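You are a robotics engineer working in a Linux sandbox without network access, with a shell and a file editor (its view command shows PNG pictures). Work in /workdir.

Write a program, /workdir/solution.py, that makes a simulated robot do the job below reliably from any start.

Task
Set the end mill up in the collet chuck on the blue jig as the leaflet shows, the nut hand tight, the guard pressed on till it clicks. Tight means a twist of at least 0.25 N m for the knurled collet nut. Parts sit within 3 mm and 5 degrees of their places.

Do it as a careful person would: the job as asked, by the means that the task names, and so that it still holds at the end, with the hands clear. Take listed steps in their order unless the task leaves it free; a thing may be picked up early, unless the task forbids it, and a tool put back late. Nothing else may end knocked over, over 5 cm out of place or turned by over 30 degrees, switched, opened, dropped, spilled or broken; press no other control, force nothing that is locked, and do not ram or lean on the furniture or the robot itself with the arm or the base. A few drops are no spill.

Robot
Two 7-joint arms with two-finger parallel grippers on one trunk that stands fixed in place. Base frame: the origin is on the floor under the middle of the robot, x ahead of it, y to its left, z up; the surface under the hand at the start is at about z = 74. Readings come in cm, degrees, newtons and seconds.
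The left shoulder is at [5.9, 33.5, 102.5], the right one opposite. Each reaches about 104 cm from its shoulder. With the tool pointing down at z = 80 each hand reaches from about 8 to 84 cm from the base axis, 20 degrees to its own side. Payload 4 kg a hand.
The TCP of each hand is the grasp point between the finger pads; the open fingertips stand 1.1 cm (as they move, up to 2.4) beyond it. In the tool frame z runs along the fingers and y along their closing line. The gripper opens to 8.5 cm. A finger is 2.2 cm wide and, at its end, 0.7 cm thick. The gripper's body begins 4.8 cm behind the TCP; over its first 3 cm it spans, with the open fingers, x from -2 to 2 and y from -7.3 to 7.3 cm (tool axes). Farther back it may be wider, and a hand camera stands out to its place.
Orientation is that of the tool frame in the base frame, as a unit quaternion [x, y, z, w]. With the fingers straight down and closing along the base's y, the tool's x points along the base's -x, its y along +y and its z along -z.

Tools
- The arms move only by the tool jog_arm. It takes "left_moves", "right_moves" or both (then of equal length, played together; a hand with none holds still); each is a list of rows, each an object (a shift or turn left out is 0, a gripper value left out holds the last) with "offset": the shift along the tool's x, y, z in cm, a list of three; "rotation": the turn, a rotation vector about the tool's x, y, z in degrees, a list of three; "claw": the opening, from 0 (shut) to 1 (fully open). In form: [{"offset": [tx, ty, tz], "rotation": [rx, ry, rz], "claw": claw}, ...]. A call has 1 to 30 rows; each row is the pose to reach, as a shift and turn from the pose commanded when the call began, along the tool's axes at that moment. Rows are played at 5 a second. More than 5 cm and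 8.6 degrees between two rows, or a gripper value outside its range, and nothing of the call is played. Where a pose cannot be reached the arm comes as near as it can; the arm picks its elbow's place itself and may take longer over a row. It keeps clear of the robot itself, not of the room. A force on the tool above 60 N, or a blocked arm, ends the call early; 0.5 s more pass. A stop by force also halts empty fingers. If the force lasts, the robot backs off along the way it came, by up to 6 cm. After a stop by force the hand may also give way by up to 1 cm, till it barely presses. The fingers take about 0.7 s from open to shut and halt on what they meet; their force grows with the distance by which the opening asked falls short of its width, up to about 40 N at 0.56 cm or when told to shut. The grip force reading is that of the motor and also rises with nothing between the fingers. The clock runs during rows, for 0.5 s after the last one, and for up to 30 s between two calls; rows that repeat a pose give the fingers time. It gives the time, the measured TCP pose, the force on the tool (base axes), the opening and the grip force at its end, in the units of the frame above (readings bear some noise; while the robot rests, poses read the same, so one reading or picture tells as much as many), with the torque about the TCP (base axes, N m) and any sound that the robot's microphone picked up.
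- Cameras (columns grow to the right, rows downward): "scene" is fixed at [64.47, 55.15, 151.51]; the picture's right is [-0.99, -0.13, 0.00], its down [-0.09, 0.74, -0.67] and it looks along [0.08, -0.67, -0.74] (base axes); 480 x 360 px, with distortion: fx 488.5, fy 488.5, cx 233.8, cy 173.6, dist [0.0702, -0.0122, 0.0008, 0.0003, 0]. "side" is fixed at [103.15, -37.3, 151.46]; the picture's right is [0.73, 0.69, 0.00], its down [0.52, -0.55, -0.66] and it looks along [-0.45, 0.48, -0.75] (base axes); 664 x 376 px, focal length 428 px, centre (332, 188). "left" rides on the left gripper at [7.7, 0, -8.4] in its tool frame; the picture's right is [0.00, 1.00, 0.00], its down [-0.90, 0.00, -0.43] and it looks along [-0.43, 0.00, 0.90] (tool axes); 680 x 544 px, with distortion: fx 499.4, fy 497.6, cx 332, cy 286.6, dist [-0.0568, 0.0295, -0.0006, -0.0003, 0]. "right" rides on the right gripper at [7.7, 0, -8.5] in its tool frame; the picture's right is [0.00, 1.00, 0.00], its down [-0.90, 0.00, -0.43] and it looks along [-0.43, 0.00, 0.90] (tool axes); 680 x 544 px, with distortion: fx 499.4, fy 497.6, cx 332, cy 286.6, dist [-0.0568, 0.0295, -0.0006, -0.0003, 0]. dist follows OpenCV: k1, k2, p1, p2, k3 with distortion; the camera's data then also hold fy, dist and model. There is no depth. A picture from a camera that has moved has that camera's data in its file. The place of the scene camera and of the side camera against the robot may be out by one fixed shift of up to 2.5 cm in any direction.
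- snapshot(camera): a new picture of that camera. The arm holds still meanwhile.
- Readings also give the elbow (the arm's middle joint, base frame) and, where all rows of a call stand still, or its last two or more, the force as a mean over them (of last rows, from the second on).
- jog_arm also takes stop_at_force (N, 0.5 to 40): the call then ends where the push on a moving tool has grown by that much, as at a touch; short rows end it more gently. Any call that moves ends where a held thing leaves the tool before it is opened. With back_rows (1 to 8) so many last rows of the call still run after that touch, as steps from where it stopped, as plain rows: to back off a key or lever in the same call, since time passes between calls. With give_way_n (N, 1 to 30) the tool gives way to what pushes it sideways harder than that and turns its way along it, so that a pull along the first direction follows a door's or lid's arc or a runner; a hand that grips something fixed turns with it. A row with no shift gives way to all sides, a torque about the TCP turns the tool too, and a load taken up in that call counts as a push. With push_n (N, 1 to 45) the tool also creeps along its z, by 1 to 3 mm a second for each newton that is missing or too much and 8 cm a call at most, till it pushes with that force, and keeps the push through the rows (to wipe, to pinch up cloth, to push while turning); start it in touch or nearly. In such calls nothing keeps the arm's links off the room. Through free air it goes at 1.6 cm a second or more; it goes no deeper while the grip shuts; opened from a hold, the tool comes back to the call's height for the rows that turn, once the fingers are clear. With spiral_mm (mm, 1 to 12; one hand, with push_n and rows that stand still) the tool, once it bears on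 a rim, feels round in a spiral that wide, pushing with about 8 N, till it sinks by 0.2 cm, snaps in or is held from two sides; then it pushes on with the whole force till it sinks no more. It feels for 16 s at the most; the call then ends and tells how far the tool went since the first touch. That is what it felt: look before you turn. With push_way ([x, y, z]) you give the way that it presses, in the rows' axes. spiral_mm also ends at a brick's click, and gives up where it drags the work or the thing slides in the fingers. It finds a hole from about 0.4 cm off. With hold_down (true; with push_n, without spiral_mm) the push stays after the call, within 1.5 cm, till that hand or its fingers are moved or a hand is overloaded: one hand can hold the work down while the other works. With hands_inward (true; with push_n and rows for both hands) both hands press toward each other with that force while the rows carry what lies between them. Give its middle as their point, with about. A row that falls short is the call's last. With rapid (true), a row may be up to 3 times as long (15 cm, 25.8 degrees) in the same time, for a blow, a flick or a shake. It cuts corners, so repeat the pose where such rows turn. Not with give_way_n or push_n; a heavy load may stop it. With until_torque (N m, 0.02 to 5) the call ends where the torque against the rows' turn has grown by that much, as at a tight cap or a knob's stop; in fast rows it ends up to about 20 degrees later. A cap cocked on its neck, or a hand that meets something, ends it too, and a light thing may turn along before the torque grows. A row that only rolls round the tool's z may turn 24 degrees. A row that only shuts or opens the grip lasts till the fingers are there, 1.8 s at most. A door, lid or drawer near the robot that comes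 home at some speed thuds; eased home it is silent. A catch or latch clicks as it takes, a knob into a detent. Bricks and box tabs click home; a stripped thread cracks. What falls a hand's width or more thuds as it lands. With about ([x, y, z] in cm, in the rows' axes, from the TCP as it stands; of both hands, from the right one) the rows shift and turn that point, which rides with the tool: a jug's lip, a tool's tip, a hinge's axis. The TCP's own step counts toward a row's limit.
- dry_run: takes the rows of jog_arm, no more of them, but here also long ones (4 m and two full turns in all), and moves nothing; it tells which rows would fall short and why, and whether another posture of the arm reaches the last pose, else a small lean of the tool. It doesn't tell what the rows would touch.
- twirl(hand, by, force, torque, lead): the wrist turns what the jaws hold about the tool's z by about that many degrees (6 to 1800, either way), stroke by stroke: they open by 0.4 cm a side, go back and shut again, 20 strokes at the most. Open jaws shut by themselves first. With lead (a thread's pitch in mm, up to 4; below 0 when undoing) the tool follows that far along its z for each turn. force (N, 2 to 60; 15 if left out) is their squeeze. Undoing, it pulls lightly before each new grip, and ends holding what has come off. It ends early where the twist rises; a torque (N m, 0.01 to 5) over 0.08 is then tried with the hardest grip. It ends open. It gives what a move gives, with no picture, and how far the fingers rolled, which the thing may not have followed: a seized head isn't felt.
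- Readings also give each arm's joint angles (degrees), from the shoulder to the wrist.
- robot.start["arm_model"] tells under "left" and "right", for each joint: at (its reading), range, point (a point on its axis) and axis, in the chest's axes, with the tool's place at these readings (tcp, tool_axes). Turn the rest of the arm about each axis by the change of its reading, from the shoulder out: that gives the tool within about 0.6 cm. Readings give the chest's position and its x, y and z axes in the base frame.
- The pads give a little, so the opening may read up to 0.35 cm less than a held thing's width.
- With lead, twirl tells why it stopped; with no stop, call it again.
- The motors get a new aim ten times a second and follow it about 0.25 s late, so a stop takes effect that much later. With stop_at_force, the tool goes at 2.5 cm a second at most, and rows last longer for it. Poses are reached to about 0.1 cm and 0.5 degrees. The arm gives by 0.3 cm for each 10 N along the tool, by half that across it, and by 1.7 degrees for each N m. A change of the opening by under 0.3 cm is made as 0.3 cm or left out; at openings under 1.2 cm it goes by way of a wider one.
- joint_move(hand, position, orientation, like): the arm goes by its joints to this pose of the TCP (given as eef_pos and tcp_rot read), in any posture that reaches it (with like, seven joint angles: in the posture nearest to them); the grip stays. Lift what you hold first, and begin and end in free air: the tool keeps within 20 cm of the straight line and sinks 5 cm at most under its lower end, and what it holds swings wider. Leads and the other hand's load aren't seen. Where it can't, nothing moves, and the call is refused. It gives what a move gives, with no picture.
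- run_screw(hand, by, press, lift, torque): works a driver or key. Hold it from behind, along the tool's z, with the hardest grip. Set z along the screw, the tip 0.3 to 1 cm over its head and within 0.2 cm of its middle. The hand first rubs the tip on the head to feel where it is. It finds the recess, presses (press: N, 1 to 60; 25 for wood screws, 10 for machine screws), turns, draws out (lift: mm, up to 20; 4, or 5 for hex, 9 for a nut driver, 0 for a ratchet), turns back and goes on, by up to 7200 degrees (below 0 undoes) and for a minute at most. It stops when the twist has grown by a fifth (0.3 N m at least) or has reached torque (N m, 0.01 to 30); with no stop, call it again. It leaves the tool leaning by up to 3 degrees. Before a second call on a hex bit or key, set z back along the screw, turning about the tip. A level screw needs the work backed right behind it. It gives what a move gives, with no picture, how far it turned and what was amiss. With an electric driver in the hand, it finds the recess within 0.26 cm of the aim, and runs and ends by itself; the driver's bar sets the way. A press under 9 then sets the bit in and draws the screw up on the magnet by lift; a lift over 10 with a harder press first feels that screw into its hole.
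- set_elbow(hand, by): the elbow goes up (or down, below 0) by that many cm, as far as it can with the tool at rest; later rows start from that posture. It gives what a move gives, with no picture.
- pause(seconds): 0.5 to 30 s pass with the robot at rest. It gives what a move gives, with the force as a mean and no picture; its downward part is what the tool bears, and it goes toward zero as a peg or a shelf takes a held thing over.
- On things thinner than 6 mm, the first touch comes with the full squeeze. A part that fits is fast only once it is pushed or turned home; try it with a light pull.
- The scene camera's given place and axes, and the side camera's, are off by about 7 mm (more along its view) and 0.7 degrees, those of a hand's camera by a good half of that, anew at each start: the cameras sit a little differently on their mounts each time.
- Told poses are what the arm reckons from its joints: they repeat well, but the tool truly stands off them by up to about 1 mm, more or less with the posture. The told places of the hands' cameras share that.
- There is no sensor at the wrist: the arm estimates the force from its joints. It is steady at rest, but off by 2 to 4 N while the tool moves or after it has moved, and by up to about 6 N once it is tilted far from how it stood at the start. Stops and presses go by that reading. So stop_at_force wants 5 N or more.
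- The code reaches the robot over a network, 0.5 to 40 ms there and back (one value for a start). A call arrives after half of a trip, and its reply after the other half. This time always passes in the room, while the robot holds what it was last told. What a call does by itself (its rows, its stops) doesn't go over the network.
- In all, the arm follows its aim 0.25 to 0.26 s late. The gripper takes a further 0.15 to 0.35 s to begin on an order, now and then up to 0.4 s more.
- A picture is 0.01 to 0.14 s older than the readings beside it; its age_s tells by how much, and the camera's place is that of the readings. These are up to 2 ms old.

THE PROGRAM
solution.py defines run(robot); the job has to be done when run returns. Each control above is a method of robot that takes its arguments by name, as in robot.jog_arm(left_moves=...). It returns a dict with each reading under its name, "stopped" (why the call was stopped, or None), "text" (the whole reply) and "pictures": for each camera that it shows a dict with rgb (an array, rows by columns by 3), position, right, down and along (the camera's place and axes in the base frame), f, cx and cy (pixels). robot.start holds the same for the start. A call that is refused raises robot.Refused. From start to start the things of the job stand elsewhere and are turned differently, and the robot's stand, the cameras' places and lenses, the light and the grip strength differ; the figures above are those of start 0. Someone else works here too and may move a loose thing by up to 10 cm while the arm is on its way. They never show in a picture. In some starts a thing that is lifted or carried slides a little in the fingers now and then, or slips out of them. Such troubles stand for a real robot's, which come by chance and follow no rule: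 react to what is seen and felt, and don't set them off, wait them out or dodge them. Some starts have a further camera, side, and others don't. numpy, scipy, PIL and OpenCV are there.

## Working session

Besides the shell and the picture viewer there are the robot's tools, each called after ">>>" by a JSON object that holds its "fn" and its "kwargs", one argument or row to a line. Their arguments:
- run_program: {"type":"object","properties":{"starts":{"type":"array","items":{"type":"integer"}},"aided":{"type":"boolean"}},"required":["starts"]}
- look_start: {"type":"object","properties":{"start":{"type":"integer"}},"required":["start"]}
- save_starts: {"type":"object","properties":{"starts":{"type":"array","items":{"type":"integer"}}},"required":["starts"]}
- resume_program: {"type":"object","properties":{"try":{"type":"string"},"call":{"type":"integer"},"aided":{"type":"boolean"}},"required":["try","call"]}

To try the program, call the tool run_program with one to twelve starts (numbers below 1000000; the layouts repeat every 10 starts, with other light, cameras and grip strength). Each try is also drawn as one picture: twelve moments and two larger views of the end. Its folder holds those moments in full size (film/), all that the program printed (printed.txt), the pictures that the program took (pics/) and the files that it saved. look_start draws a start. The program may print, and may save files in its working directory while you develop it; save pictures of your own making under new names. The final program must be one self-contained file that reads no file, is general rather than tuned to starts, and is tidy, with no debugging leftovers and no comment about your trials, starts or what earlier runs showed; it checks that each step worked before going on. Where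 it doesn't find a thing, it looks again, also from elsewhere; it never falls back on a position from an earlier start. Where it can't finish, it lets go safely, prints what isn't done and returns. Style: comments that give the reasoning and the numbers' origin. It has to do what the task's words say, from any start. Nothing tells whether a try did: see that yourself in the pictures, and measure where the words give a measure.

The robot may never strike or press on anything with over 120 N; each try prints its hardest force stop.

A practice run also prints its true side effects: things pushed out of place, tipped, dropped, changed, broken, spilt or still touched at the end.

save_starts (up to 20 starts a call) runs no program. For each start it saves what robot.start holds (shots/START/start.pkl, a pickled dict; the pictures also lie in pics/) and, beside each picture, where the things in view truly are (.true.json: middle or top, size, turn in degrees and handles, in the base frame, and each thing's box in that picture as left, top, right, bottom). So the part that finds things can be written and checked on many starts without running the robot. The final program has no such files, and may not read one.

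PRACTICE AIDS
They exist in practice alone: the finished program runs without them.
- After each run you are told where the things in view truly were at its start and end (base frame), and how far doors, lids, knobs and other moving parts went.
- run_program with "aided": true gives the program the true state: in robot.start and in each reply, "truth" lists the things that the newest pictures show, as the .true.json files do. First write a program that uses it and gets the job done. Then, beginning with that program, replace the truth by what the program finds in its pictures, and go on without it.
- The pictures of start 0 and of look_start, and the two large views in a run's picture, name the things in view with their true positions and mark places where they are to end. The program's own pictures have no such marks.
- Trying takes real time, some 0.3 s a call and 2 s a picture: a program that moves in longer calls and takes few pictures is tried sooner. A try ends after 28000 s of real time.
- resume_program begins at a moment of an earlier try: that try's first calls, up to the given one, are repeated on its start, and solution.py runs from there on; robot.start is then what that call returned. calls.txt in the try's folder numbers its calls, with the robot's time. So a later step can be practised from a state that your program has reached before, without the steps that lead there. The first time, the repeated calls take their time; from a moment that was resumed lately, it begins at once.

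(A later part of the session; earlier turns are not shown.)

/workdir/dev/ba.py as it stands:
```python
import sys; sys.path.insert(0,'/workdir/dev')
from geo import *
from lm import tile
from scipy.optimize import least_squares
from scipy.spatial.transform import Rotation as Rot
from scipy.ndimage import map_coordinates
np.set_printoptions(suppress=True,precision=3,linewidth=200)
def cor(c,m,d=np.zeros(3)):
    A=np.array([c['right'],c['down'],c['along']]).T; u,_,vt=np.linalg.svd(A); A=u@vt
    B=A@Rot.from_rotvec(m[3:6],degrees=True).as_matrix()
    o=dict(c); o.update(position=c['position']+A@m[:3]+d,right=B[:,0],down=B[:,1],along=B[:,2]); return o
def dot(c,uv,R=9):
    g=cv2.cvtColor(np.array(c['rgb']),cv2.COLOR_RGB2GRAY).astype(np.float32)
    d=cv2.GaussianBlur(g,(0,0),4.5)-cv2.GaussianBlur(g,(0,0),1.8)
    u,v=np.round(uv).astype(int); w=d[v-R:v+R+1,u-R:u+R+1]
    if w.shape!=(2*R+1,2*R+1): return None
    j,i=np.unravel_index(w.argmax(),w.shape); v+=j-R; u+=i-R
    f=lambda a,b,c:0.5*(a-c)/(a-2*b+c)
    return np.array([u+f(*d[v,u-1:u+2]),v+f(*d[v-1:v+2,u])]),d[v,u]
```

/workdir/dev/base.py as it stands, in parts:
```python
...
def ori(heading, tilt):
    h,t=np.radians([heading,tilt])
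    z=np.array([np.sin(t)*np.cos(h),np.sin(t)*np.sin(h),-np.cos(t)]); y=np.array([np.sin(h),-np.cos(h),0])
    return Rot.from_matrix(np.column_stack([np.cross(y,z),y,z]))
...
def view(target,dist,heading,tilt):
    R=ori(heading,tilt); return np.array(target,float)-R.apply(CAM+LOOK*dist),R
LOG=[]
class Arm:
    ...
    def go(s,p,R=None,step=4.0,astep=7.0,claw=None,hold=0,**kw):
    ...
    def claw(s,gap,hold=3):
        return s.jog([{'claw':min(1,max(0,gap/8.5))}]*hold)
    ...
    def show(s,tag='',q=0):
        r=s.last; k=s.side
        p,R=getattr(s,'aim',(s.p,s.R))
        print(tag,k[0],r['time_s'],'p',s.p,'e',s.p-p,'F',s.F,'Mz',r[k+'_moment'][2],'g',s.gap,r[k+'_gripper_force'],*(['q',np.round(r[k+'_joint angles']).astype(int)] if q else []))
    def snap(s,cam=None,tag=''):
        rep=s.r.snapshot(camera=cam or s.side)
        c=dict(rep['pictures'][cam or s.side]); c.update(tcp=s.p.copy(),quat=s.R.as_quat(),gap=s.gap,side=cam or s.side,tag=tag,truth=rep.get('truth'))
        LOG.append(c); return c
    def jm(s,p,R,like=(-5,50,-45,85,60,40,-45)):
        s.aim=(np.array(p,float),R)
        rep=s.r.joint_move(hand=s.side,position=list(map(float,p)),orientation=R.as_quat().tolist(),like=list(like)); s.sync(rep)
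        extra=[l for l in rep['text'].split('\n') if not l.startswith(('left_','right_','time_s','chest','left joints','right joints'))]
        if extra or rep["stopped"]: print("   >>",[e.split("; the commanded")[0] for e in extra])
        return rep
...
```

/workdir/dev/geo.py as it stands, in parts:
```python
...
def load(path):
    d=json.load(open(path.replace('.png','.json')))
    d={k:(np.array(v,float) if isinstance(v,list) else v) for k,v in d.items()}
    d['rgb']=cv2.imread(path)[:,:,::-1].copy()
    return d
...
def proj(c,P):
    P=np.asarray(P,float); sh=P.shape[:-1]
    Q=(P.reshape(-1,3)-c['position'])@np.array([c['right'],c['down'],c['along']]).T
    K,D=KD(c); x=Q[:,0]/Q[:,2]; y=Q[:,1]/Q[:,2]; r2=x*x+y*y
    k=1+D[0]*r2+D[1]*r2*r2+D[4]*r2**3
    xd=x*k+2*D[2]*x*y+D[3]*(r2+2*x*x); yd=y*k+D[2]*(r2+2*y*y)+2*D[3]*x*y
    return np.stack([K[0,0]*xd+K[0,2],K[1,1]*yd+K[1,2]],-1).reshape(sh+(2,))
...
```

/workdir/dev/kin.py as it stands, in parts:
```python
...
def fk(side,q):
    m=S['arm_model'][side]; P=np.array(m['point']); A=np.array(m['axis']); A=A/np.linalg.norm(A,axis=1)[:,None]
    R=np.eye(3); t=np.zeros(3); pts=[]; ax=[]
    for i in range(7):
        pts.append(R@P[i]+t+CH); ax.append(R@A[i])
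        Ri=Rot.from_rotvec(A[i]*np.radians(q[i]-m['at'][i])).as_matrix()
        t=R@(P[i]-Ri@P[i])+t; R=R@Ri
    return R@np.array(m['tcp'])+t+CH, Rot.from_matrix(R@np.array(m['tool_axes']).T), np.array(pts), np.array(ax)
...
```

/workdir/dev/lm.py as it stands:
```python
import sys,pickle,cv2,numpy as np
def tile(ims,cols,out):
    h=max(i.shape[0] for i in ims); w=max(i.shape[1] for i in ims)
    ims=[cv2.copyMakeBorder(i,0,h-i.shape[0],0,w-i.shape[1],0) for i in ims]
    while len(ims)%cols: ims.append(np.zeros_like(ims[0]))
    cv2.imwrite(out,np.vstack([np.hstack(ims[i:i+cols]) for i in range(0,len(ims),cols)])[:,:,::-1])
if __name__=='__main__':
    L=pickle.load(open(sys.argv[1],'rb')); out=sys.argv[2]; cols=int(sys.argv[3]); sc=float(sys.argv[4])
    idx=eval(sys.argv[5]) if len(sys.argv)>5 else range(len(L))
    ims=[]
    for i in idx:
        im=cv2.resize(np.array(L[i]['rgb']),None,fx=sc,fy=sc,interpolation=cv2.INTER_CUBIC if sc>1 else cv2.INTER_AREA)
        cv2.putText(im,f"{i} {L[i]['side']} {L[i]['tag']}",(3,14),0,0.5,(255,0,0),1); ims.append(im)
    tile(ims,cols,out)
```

>>> {"fn": "resume_program", "kwargs": {
  "try": "011_start10",
  "call": 172,
  "aided": true
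}}

```text
start 10: the program ran to its end; ended at 292 s after 50 calls; force stops 0; side effects: none; picture: runs/012_start10/film.png
truly, at the start (base frame, cm): taper holder middle [74.9, 21.2, 81.8], turned -26.0 degrees; collet middle [68.7, -11.5, 77.3], turned -83.0 degrees; long end mill middle [69.5, -17.4, 78.8], turned -83.0 degrees; knurled collet nut middle [59.6, -6.4, 75.3], turned -118.0 degrees; tip guard middle [70.2, -23.4, 77.2], turned -83.0 degrees; collet block middle [69.5, -17.4, 75.3], turned -83.0 degrees
truly, at the end (base frame, cm): taper holder middle [73.0, 2.0, 81.8], turned -92.0 degrees; collet middle [72.9, 2.0, 87.1], turned -62.0 degrees; long end mill middle [72.9, 2.0, 89.6], turned -60.0 degrees; knurled collet nut middle [73.0, 2.0, 88.1], turned -136.0 degrees; tip guard middle [72.9, 2.0, 92.7], turned -66.0 degrees; holder stand middle [74.8, 21.3, 78.4], turned -61.0 degrees; collet block middle [69.3, -16.9, 75.3], turned -83.0 degrees; leaflet middle [100.8, -0.4, 87.3], turned -101.0 degrees
69.9 p [ 72.29   1.52 100.08] e [ 0.   -0.07  0.05] F [-0.2 -2.4 -0.9] Mz 0.05 g 1.81 39.3
3.4 r 271.8 p [72.36  1.5  98.48] e [0.02 0.01 0.05] F [ 0.3 -0.1 -0.3] Mz 0.01 g 1.81 40.1
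      T tip guard [73.0, 2.1, 96.0] -65.0 0 [94.2, 97.9]
3.1 r 272.9 p [72.37  1.5  98.09] e [ 0.03  0.01 -0.04] F [ 0.  -0.5  0.6] Mz 0.01 g 1.81 39.6
      T tip guard [73.0, 2.1, 95.7] -65.0 0 [93.9, 97.5]
2.8 r 274.0 p [72.37  1.53 97.76] e [ 0.03  0.04 -0.07] F [-0.1 -0.6 -0.3] Mz -0.13 g 1.81 39.5
      T tip guard [73.0, 2.1, 95.3] -65.0 0 [93.5, 97.1]
2.5 r 275.1 p [72.27  1.48 97.6 ] e [-0.07 -0.01  0.07] F [-0.7 -0.6 -0.7] Mz -0.01 g 1.81 40.0
      T tip guard [72.9, 2.0, 95.2] -65.0 0 [93.3, 97.0]
2.2 r 276.3 p [72.31  1.47 97.19] e [-0.03 -0.02 -0.04] F [-1.1 -0.4  0.1] Mz -0.01 g 1.81 39.7
      T tip guard [73.0, 2.0, 94.8] -65.0 0 [93.0, 96.6]
1.9 r 277.4 p [72.41  1.51 96.94] e [0.07 0.02 0.01] F [-1.2  0.   0.6] Mz -0.1 g 1.81 40.1
      T tip guard [73.0, 2.1, 94.5] -65.0 0 [92.7, 96.3]
1.6 r 278.5 p [72.28  1.47 96.62] e [-0.06 -0.02 -0.01] F [0.  0.1 0.8] Mz -0.09 g 1.81 40.5
      T tip guard [72.9, 2.0, 94.2] -65.0 0 [92.4, 96.0]
1.3 r 279.6 p [72.38  1.52 96.32] e [ 0.04  0.03 -0.01] F [ 0.6 -0.3  0.1] Mz 0.01 g 1.81 40.0
      T tip guard [73.0, 2.1, 93.9] -65.0 0 [92.1, 95.7]
1.0 r 280.8 p [72.29  1.46 96.03] e [-0.05 -0.03  0.  ] F [ 0.6 -1.9 -0.4] Mz 0.06 g 1.81 39.4
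      T tip guard [72.9, 2.0, 93.6] -65.0 0 [91.8, 95.4]
0.7 r 281.9 p [72.33  1.46 95.73] e [-0.01 -0.03  0.  ] F [ 0.9 -2.  -0.1] Mz 0.16 g 1.81 39.9
      T tip guard [73.0, 2.0, 93.3] -65.0 0 [91.5, 95.1]
0.4 r 283.0 p [72.31  1.48 95.38] e [-0.03 -0.01 -0.05] F [ 0.9 -1.  -0.3] Mz 0.18 g 1.81 39.8
      T tip guard [72.9, 2.0, 93.0] -65.0 0 [91.2, 94.8]
0.1 r 284.9 p [72.37  1.52 95.24] e [0.03 0.03 0.11] F [-0.7 -2.1  3.5] Mz 0.01 g 1.81 39.9
      T tip guard [73.0, 2.1, 92.8] -65.0 0 [91.0, 94.6]
-0.2 r 286.0 p [72.37  1.51 95.22] e [0.03 0.02 0.39] F [-1.8 -2.1  7.3] Mz 0.01 g 1.81 39.9
      T tip guard [73.0, 2.1, 92.8] -65.0 0 [91.0, 94.6]
   >> ['heard: snap']
-0.5 r 287.1 p [72.36  1.47 95.13] e [ 0.02 -0.02  0.6 ] F [-2.3 -2.5 12.5] Mz 0.02 g 1.81 40.0
      T tip guard [73.0, 2.0, 92.7] -65.0 1 [90.9, 94.5]
-0.8 r 288.3 p [72.39  1.5  95.1 ] e [0.05 0.01 0.87] F [-4.1 -5.3 21.3] Mz 0.03 g 1.81 39.4
      T tip guard [73.0, 2.1, 92.7] -66.0 1 [90.9, 94.5]
      T long end mill [72.9, 2.0, 89.6] -60.0 0 [85.2, 94.1]
      T tip guard [72.9, 2.0, 92.7] -66.0 0 [90.9, 94.5]
```

```bash
cd /workdir
cat > dev/e4.py <<'EOF'
def run(robot):
    L=Arm(robot,'left'); R=Arm(robot,'right')
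    L.jm([55,18,100],ori(0,30)); R.jm([55,-22,104],ori(10,30))
    R.go(*view([50,18,108],42,85,105)); R.show('obs',1)
    for h,t,g in [(0,30,8.5),(0,30,3),(-90,5,8.5),(-90,5,5.5),(-90,5,3),(-90,5,1)]:
        L.go([55,18,100] if h==0 else [50,18,100],ori(h,t)); L.claw(g); L.show('',1); c=R.snap(tag=str((h,t,g))); c.update(op=L.p.copy(),oq=L.R.as_quat())
    pickle.dump(LOG,open('log.pkl','wb'))
EOF
cat dev/base.py dev/e4.py > solution.py
```

```text
(no output)
```

>>> {"fn": "run_program", "kwargs": {
  "starts": [0],
  "aided": true
}}

```text
start 0: the program ran to its end; ended at 41 s after 21 calls; force stops 0; side effects: none; picture: runs/013_start0/film.png
truly, at the start (base frame, cm): taper holder middle [74.9, 21.2, 81.8], turned -26.0 degrees; collet middle [68.7, -11.5, 77.3], turned -83.0 degrees; long end mill middle [69.5, -17.4, 78.8], turned -83.0 degrees; knurled collet nut middle [59.6, -6.4, 75.3], turned -118.0 degrees; tip guard middle [70.2, -23.4, 77.2], turned -83.0 degrees; collet block middle [69.5, -17.4, 75.3], turned -83.0 degrees; holder stand middle [74.9, 21.2, 78.4], turned -61.0 degrees
truly, at the end (base frame, cm): taper holder middle [74.9, 21.2, 81.8], turned -26.0 degrees; collet middle [68.7, -11.5, 77.3], turned -83.0 degrees; long end mill middle [69.5, -17.4, 78.8], turned -83.0 degrees; knurled collet nut middle [59.6, -6.4, 75.3], turned -118.0 degrees; tip guard middle [70.2, -23.4, 77.2], turned -83.0 degrees; holder stand middle [74.9, 21.2, 78.4], turned -61.0 degrees; collet block middle [69.5, -17.4, 75.3], turned -83.0 degrees
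   >> ['the right upper arm leant on something, up to 31 N', 'stops so far: 1', 'stopped in row 7 (right hand): the arm was blocked (upper arm on something outside)']
obs r 23.6 p [ 52.56 -17.96 106.02] e [ 5.28 -4.93 -4.36] F [3.2 1.1 0. ] Mz 0.19 g 8.51 0.1 q [-67  30 -89 123  28   9  -6]
   >> ['stops so far: 1']
   >> ['stops so far: 1']
 l 25.5 p [ 54.95  17.92 100.05] e [-0.05 -0.08  0.05] F [-0.2  0.6  0.2] Mz -0.24 g 8.51 0.1 q [-16  22 -53 107  50  43 -64]
   >> ['stops so far: 1']
   >> ['stops so far: 1']
 l 28.4 p [55.02 18.03 99.94] e [ 0.02  0.03 -0.06] F [-0.8 -0.8  0.6] Mz 0.0 g 3.04 0.0 q [-16  22 -53 107  50  43 -64]
   >> ['stops so far: 1']
   >> ['stops so far: 1']
 l 33.8 p [50.01 17.96 99.99] e [ 0.01 -0.04 -0.01] F [ 0.3 -1.9  0.8] Mz -0.08 g 8.51 0.0 q [-25  46 -81  86  43  83  34]
   >> ['stops so far: 1']
   >> ['stops so far: 1']
 l 36.3 p [50.02 18.02 99.98] e [ 0.02  0.02 -0.02] F [-0.2 -1.4  0.6] Mz -0.08 g 5.5 0.1 q [-25  46 -81  85  43  83  35]
   >> ['stops so far: 1']
   >> ['stops so far: 1']
 l 38.7 p [ 50.05  17.97 100.08] e [ 0.05 -0.03  0.08] F [-0.3 -1.1 -1. ] Mz -0.21 g 3.04 0.0 q [-26  46 -82  85  43  83  35]
   >> ['stops so far: 1']
   >> ['stops so far: 1']
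 l 41.0 p [49.91 18.03 99.99] e [-0.09  0.03 -0.01] F [-0.1 -1.2 -0.7] Mz -0.18 g 1.02 0.0 q [-25  46 -81  86  43  83  35]
```

```bash
cd /workdir/dev; python3 - <<'EOF'
from kin import *
from ba import *
print('elbow',fk('right',[-67,30,-89,123,28,9,-6])[2][:6].round(1))
L=pickle.load(open('../runs/013_start0/log.pkl','rb'))
m=np.array([-.119,.016,.49,.221,.381,-.213])
ims=[]
for i,plane in [(1,'xz'),(2,'yz'),(4,'yz')]:
    c=cor(L[i],m); R=Rot.from_quat(c['oq']); a=np.arange(-12,12,.04); z=np.arange(-26,4,.04); A,Z=np.meshgrid(a,z)
    P=np.stack([A,0*A,Z],-1) if plane=='xz' else np.stack([0*A,A,Z],-1)
    uv=proj(c,R.apply(P.reshape(-1,3)).reshape(P.shape)+c['op']).astype(np.float32)
    im=cv2.remap(np.array(c['rgb']),uv[...,0],uv[...,1],cv2.INTER_CUBIC); im=(255*(im/255.)**.6).astype(np.uint8)
    for k in range(-12,12,2): cv2.line(im,(int((k+12)*25),0),(int((k+12)*25),750),(255,255,0) if k else (255,0,0),1); cv2.putText(im,str(k),(int((k+12)*25),745),0,.4,(255,0,0))
    for k in range(-26,4,2): cv2.line(im,(0,int((k+26)*25)),(600,int((k+26)*25)),(255,255,0) if k else (255,0,0),1); cv2.putText(im,str(k),(0,int((k+26)*25)),0,.4,(255,0,0))
    print('cam in tool',R.inv().apply(c['position']-c['op']))
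    ims.append(im)
tile(ims,3,'/tmp/a.png')
EOF
```

```text
elbow [[  6.  -33.   89.6]
 [  5.5 -33.2 102.5]
 [  9.  -43.1 120.7]
 [ 12.9 -52.3 139.2]
 [ 26.7 -40.  129.6]
 [ 33.8 -34.  124.5]]
cam in tool [  5.796  38.562 -15.932]
cam in tool [ 39.713  -2.047 -13.426]
cam in tool [ 39.837  -1.88  -13.015]
```

View /tmp/a.png

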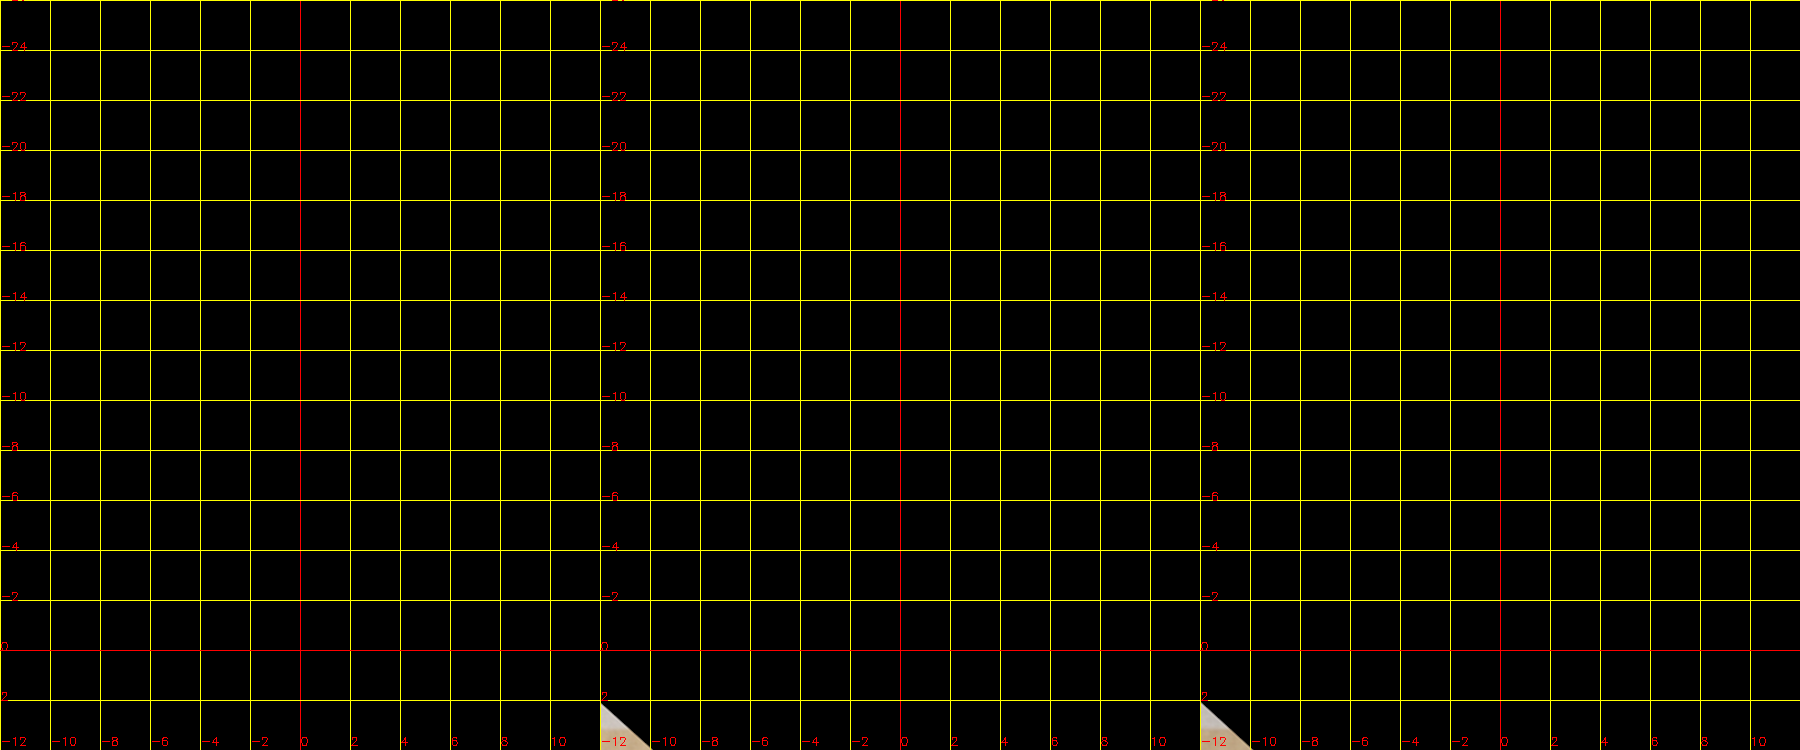

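View /workdir/runs/013_start0/film.png

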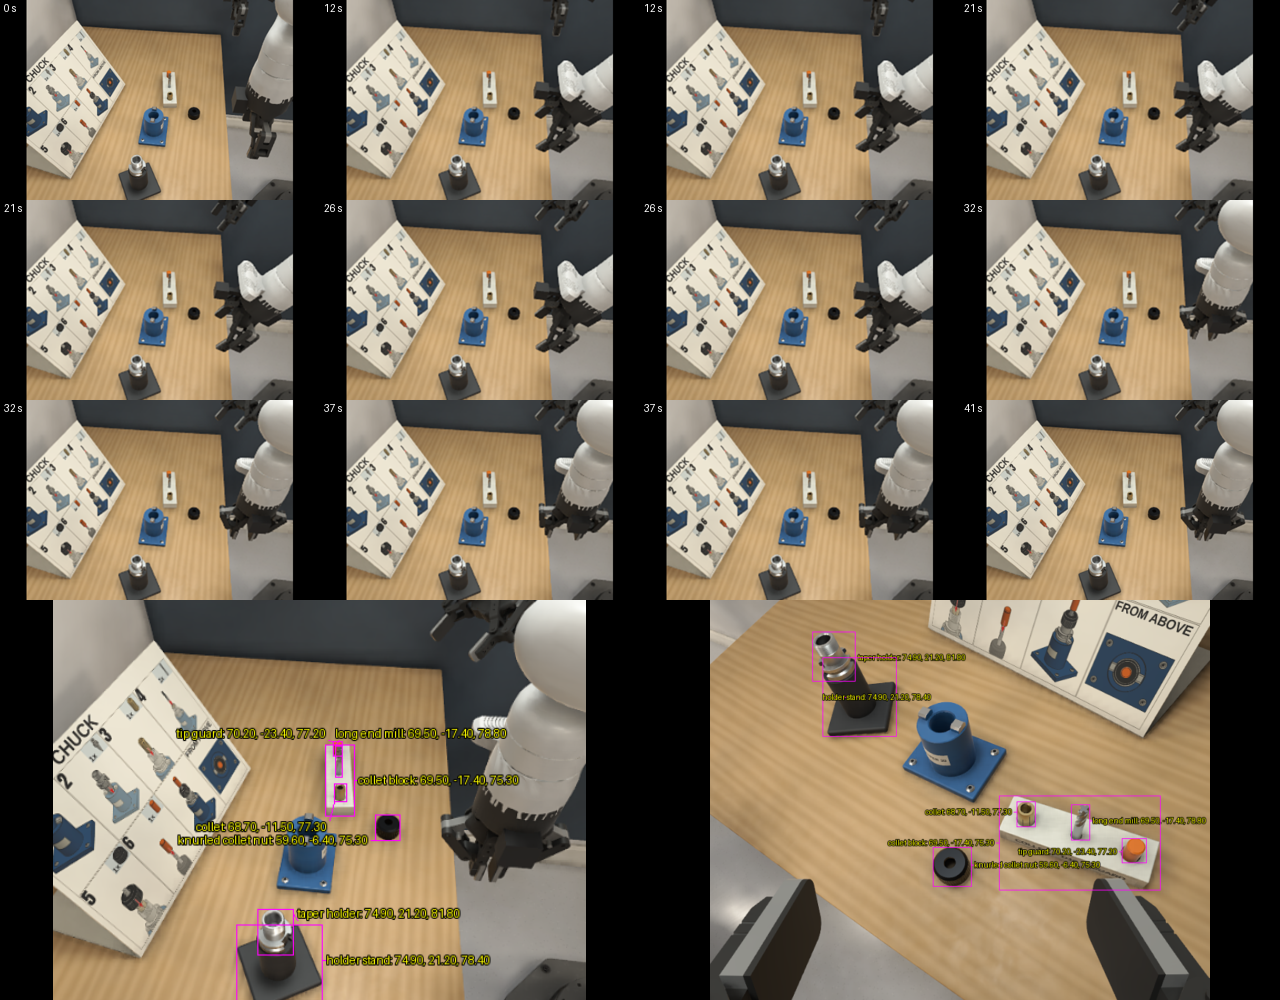

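```bash
cd /workdir
cd dev; python3 - <<'EOF'
from ba import *
ims=[]
for s,cam in [(16,'side'),(11,'side'),(1,'side'),(12,'side'),(14,'side'),(18,'side'),(3,'side'),(15,'side')]:
    c=pickle.load(open(f'../shots/{s}/start.pkl','rb'))['pictures'][cam]
    X,Y=np.meshgrid(np.arange(125,25,-.333),np.arange(75,-75,-.333),indexing='ij')
    uv=proj(c,np.stack([X,Y,0*X+74],-1)).astype(np.float32); im=cv2.remap(np.array(c['rgb']),uv[...,0],uv[...,1],1)
    for y in (60,50,0,-50,-60): cv2.line(im,((75-y)*3,0),((75-y)*3,300),(255,0,0))
    for x in (50,100,110): cv2.line(im,(0,(125-x)*3),(450,(125-x)*3),(255,0,0))
    ims.append(im)
tile(ims,4,'/tmp/a.png')
EOF
cd ..; cat > dev/e4.py <<'EOF'
def run(robot):
    L=Arm(robot,'left'); R=Arm(robot,'right')
    L.jm([62,20,104],ori(-10,30)); R.jm([62,-20,104],ori(10,30)); R.show('',1); L.show('',1)
    print(robot.dry_run(right_moves=[{'offset':[0,-10,0],'rotation':[0,0,30]},{'offset':[30,-10,30],'rotation':[0,0,30]}]))
    print(robot.dry_run(right_moves=[{'offset':[0,-10,0],'rotation':[0,0,30]}]))
    R.jm([68,-15,98],ori(10,30)); R.show('',1)
    R.jm([72,2,98],ori(30,30)); R.show('',1)
    R.jm([72,2,99],ori(30,30)); R.show('',1)
    print(robot.set_elbow(hand='right',by=3)['text'][-400:])
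    R.jm([62,-20,104],ori(10,30))
    L.jm(*view([62,-8,108],40,-85,108),like=[-30,50,-45,110,60,40,-45]); L.show('obs',1)
    for h,t,g in [(0,30,8.5),(0,30,3),(90,5,8.5),(90,5,3)]:
        R.go([66,-8,100] if h==0 else [60,-8,100],ori(h,t)); R.claw(g); R.show('',1); c=L.snap(tag=str((h,t,g))); c.update(op=R.p.copy(),oq=R.R.as_quat())
    pickle.dump(LOG,open('log.pkl','wb'))
EOF
cat dev/base.py dev/e4.py > solution.py
```

```text
(no output)
```

>>> {"fn": "run_program", "kwargs": {
  "starts": [0]
}}

```text
start 0: the program crashed; ended at 29 s after 10 calls; force stops 0; side effects: none; picture: runs/014_start0/film.png
truly, at the start (base frame, cm): taper holder middle [74.9, 21.2, 81.8], turned -26.0 degrees; collet middle [68.7, -11.5, 77.3], turned -83.0 degrees; long end mill middle [69.5, -17.4, 78.8], turned -83.0 degrees; knurled collet nut middle [59.6, -6.4, 75.3], turned -118.0 degrees; tip guard middle [70.2, -23.4, 77.2], turned -83.0 degrees; collet block middle [69.5, -17.4, 75.3], turned -83.0 degrees; holder stand middle [74.9, 21.2, 78.4], turned -61.0 degrees
truly, at the end (base frame, cm): taper holder middle [74.9, 21.2, 81.8], turned -26.0 degrees; collet middle [68.7, -11.5, 77.3], turned -83.0 degrees; long end mill middle [69.5, -17.4, 78.8], turned -83.0 degrees; knurled collet nut middle [59.6, -6.4, 75.3], turned -118.0 degrees; tip guard middle [70.2, -23.4, 77.2], turned -83.0 degrees; collet block middle [69.5, -17.4, 75.3], turned -83.0 degrees; holder stand middle [74.9, 21.2, 78.4], turned -61.0 degrees
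 r 19.8 p [ 61.95 -20.03 103.96] e [-0.05 -0.03 -0.04] F [1.5 0.8 0.3] Mz -0.15 g 8.51 0.1 q [-22  27 -54  93  41  46 -36]
 l 10.3 p [ 61.98  20.01 103.98] e [-0.02  0.01 -0.02] F [-0.3  1.2 -0.1] Mz -0.21 g 8.51 0.1 q [-23  27 -55  93  41  46 -36]
{'stopped': None, 'text': 'right hand would fall short: row 2 (row 2: joint 4 at its end (1 is at the shoulder); short by 14.0 cm and 0.0 degrees; no clear posture reaches the last pose from here)', 'right hand would fall short': 'row 2 (row 2: joint 4 at its end (1 is at the shoulder); short by 14.0 cm and 0.0 degrees; no clear posture reaches the last pose from here)', 'pictures': {}}
{'stopped': None, 'text': 'every row is in reach', 'every row is in reach': '', 'pictures': {}}
 r 21.4 p [ 67.97 -14.94  97.97] e [-0.03  0.06 -0.03] F [ 0.9 -0.2  1.5] Mz 0.04 g 8.51 0.1 q [ -9  38 -46  85  50  45 -44]
 r 23.3 p [71.96  2.04 97.95] e [-0.04  0.04 -0.05] F [ 1.  -0.2  1.4] Mz 0.1 g 8.51 0.0 q [ 10  50 -42  60  41  52 -20]
 r 24.2 p [72.    2.01 98.98] e [ 0.    0.01 -0.02] F [ 0.5 -0.2  0.8] Mz 0.13 g 8.51 0.0 q [  9  50 -43  59  42  53 -20]
140.2]
right_eef_pos: [72.02, 1.99, 99.02]
right_tcp_rot: [0.933, 0.251, 0.248, -0.067]
right_ft_force: [0.8, 0.0, 0.4]
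right_moment: [0.09, 0.24, 0.18]
right_finger_gap: 8.51
right_gripper_force: 0.0
right_joint angles: [19.1, 44.6, -18.2, 59.8, 16.4, 47.7, -6.7]
right_elbow: [34.0, -23.91, 132.6]
chest position: [0.01, 0.01, 102.48]
chest axes: [[1.0, 0.0, 0.0], [0.0, 1.0, 0.0], [0.0, 0.0, 1.0]]
Traceback (most recent call last):
  File "solution.py", line 86, in run
    L.jm(*view([62,-8,108],40,-85,108),like=[-30,50,-45,110,60,40,-45]); L.show('obs',1)
    ~~~~^^^^^^^^^^^^^^^^^^^^^^^^^^^^^^^^^^^^^^^^^^^^^^^^^^^^^^^^^^^^^^^
  File "solution.py", line 50, in jm
    rep=s.r.joint_move(hand=s.side,position=list(map(float,p)),orientation=R.as_quat().tolist(),like=list(like)); s.sync(rep)
Refused: it found no way there; nothing moved
```

View /tmp/a.png

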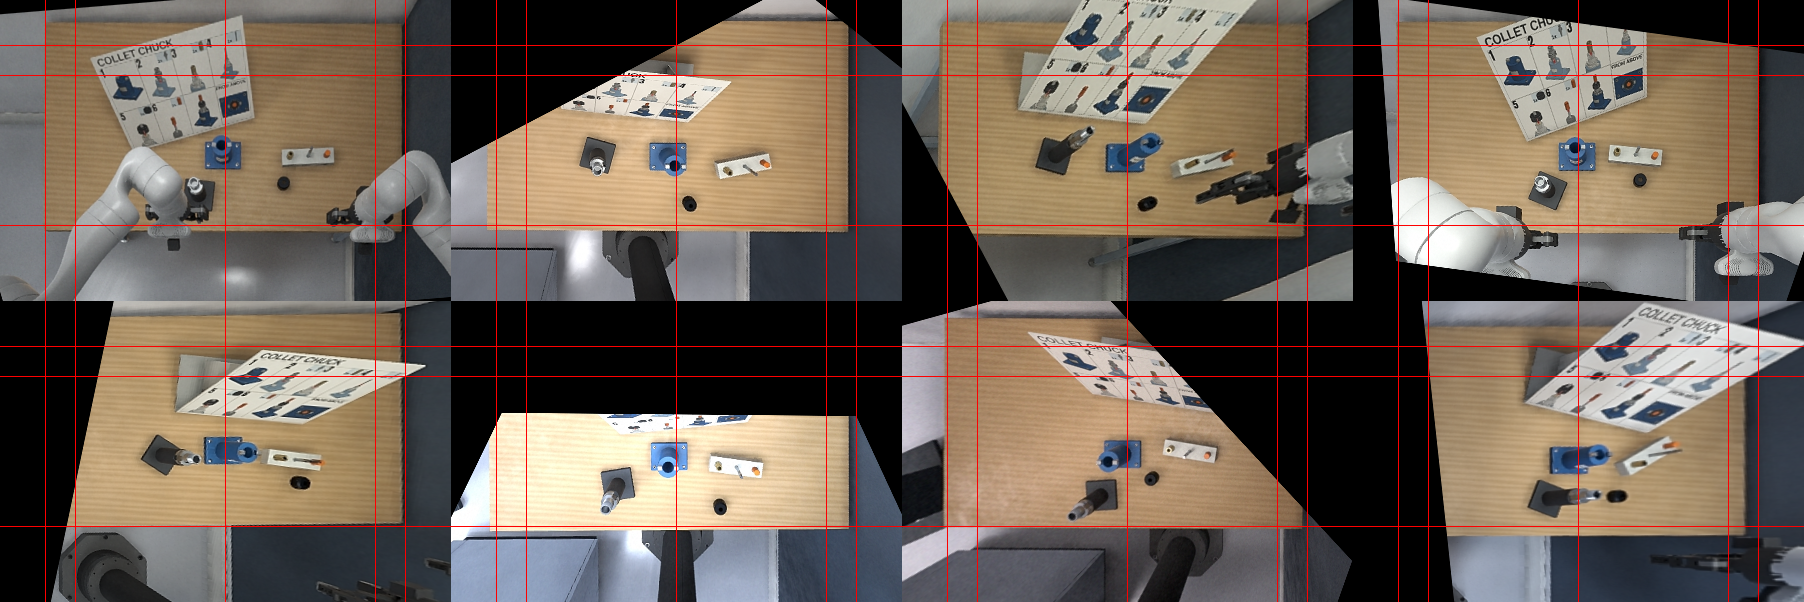

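```bash
cd /workdir; ls; ls dev runs shots; cat dev/base.py
```

```text
dev
pics
runs
shots
solution.py
start0
dev:
ba.py
ba1.py
base.py
e1.py
e2.py
e3.py
e4.py
geo.py
kin.py
lm.py
mont.py

runs:
002_start0
003_start0
004_start0
005_start0
006_start0
006_start4
007_start0
008_start10
009_start10
010_start10
011_start10
012_start10
013_start0
014_start0

shots:
0
1
10
11
12
13
14
15
16
17
18
19
2
3
4
5
6
7
8
9
import numpy as np, cv2, pickle
from scipy.spatial.transform import Rotation as Rot
np.set_printoptions(suppress=True,precision=2,linewidth=200)
def ori(heading, tilt):
    h,t=np.radians([heading,tilt])
    z=np.array([np.sin(t)*np.cos(h),np.sin(t)*np.sin(h),-np.cos(t)]); y=np.array([np.sin(h),-np.cos(h),0])
    return Rot.from_matrix(np.column_stack([np.cross(y,z),y,z]))
CAM=np.array([7.7,0,-8.45]); LOOK=np.array([-0.43,0,0.903])
def view(target,dist,heading,tilt):
    R=ori(heading,tilt); return np.array(target,float)-R.apply(CAM+LOOK*dist),R
LOG=[]
class Arm:
    def __init__(s, robot, side):
        s.r=robot; s.side=side; s.sync(robot.start)
    def sync(s, rep):
        s.last=rep; s.p=np.array(rep[s.side+'_eef_pos'],float); s.R=Rot.from_quat(rep[s.side+'_tcp_rot'])
        s.F=np.array(rep[s.side+'_ft_force']); s.gap=rep[s.side+'_finger_gap']
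    def jog(s,rows,**kw):
        rep=s.r.jog_arm(**{s.side+'_moves':rows},**kw); s.sync(rep)
        extra=[l for l in rep['text'].split('\n') if not l.startswith(('left_','right_','time_s','chest','left joints','right joints'))]
        if extra or rep["stopped"]: print("   >>",[e.split("; the commanded")[0] for e in extra])
        return rep
    def go(s,p,R=None,step=4.0,astep=7.0,claw=None,hold=0,**kw):
        R=s.R if R is None else R
        p=np.array(p,float); s.aim=(p,R)
        while True:
            d=s.R.inv().apply(p-s.p); rv=(s.R.inv()*R).as_rotvec(degrees=True)
            n=max(1,int(np.ceil(max(np.linalg.norm(d)/step,np.linalg.norm(rv)/astep))))
            m=min(n,30-hold)
            rows=[{'offset':(d*(i+1)/n).tolist(),'rotation':(rv*(i+1)/n).tolist()} for i in range(m)]
            if claw is not None:
                for r in rows: r['claw']=claw
            if m==n: rows+= [dict(rows[-1])]*hold
            rep=s.jog(rows,**kw)
            if m==n or rep['stopped']: return rep
    def claw(s,gap,hold=3):
        return s.jog([{'claw':min(1,max(0,gap/8.5))}]*hold)
    def flip(s):
        s.jog([{'rotation':[0,0,-22*(i+1)]} for i in range(7)])
    def show(s,tag='',q=0):
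        r=s.last; k=s.side
        p,R=getattr(s,'aim',(s.p,s.R))
        print(tag,k[0],r['time_s'],'p',s.p,'e',s.p-p,'F',s.F,'Mz',r[k+'_moment'][2],'g',s.gap,r[k+'_gripper_force'],*(['q',np.round(r[k+'_joint angles']).astype(int)] if q else []))
    def snap(s,cam=None,tag=''):
        rep=s.r.snapshot(camera=cam or s.side)
        c=dict(rep['pictures'][cam or s.side]); c.update(tcp=s.p.copy(),quat=s.R.as_quat(),gap=s.gap,side=cam or s.side,tag=tag,truth=rep.get('truth'))
        LOG.append(c); return c
    def jm(s,p,R,like=(-5,50,-45,85,60,40,-45)):
        s.aim=(np.array(p,float),R)
        rep=s.r.joint_move(hand=s.side,position=list(map(float,p)),orientation=R.as_quat().tolist(),like=list(like)); s.sync(rep)
        extra=[l for l in rep['text'].split('\n') if not l.startswith(('left_','right_','time_s','chest','left joints','right joints'))]
        if extra or rep["stopped"]: print("   >>",[e.split("; the commanded")[0] for e in extra])
        return rep
def tip(g): return 1.1+np.sqrt(5.73**2-(g/2-.46)**2)-4.3
def grip(top,depth,dia,h,t=30,x=-0.5):
    R=ori(h,t); return np.array(top,float)-[0,0,depth]-R.apply([x,0,tip(dia)]),R
def things(c,names=None):
    T=c['truth']; T=T['things'] if isinstance(T,dict) else T
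    return {t['name']:t for t in T}
def tr(c,*names):
    T=things(c)
    for n,t in T.items():
        if any(n.endswith(k) for k in names): print('      T',n,t['centre'],t['yaw'],t['tilt'],t['foot_top_z'])
UP=np.array([0,0,1.])
def path(A,poses,**kw):
    rows=[{'offset':A.R.inv().apply(p-A.p).tolist(),'rotation':(A.R.inv()*R).as_rotvec(degrees=True).tolist()} for p,R in poses]
    A.aim=poses[-1]
    return A.jog(rows,**kw)
def pick(A,name,full,ztop,depth,dia,h,lift):
    for k in range(4):
        T=things(A.snap(tag='find'))[full]; top=np.r_[T['centre'][:2],ztop]
        p,o=grip(top,depth,dia,h)
        A.go(np.r_[p[:2],A.p[2]],o,claw=(dia+2)/8.5); A.go(p+5*UP); A.go(p,step=2,stop_at_force=8); A.claw(0,4); A.show('grip')
        A.go(p+lift*UP,step=2); A.show('lift'); c=A.snap(tag='lift'); tr(c,name)
        if A.gap>dia-.3: return things(c)[full]
```

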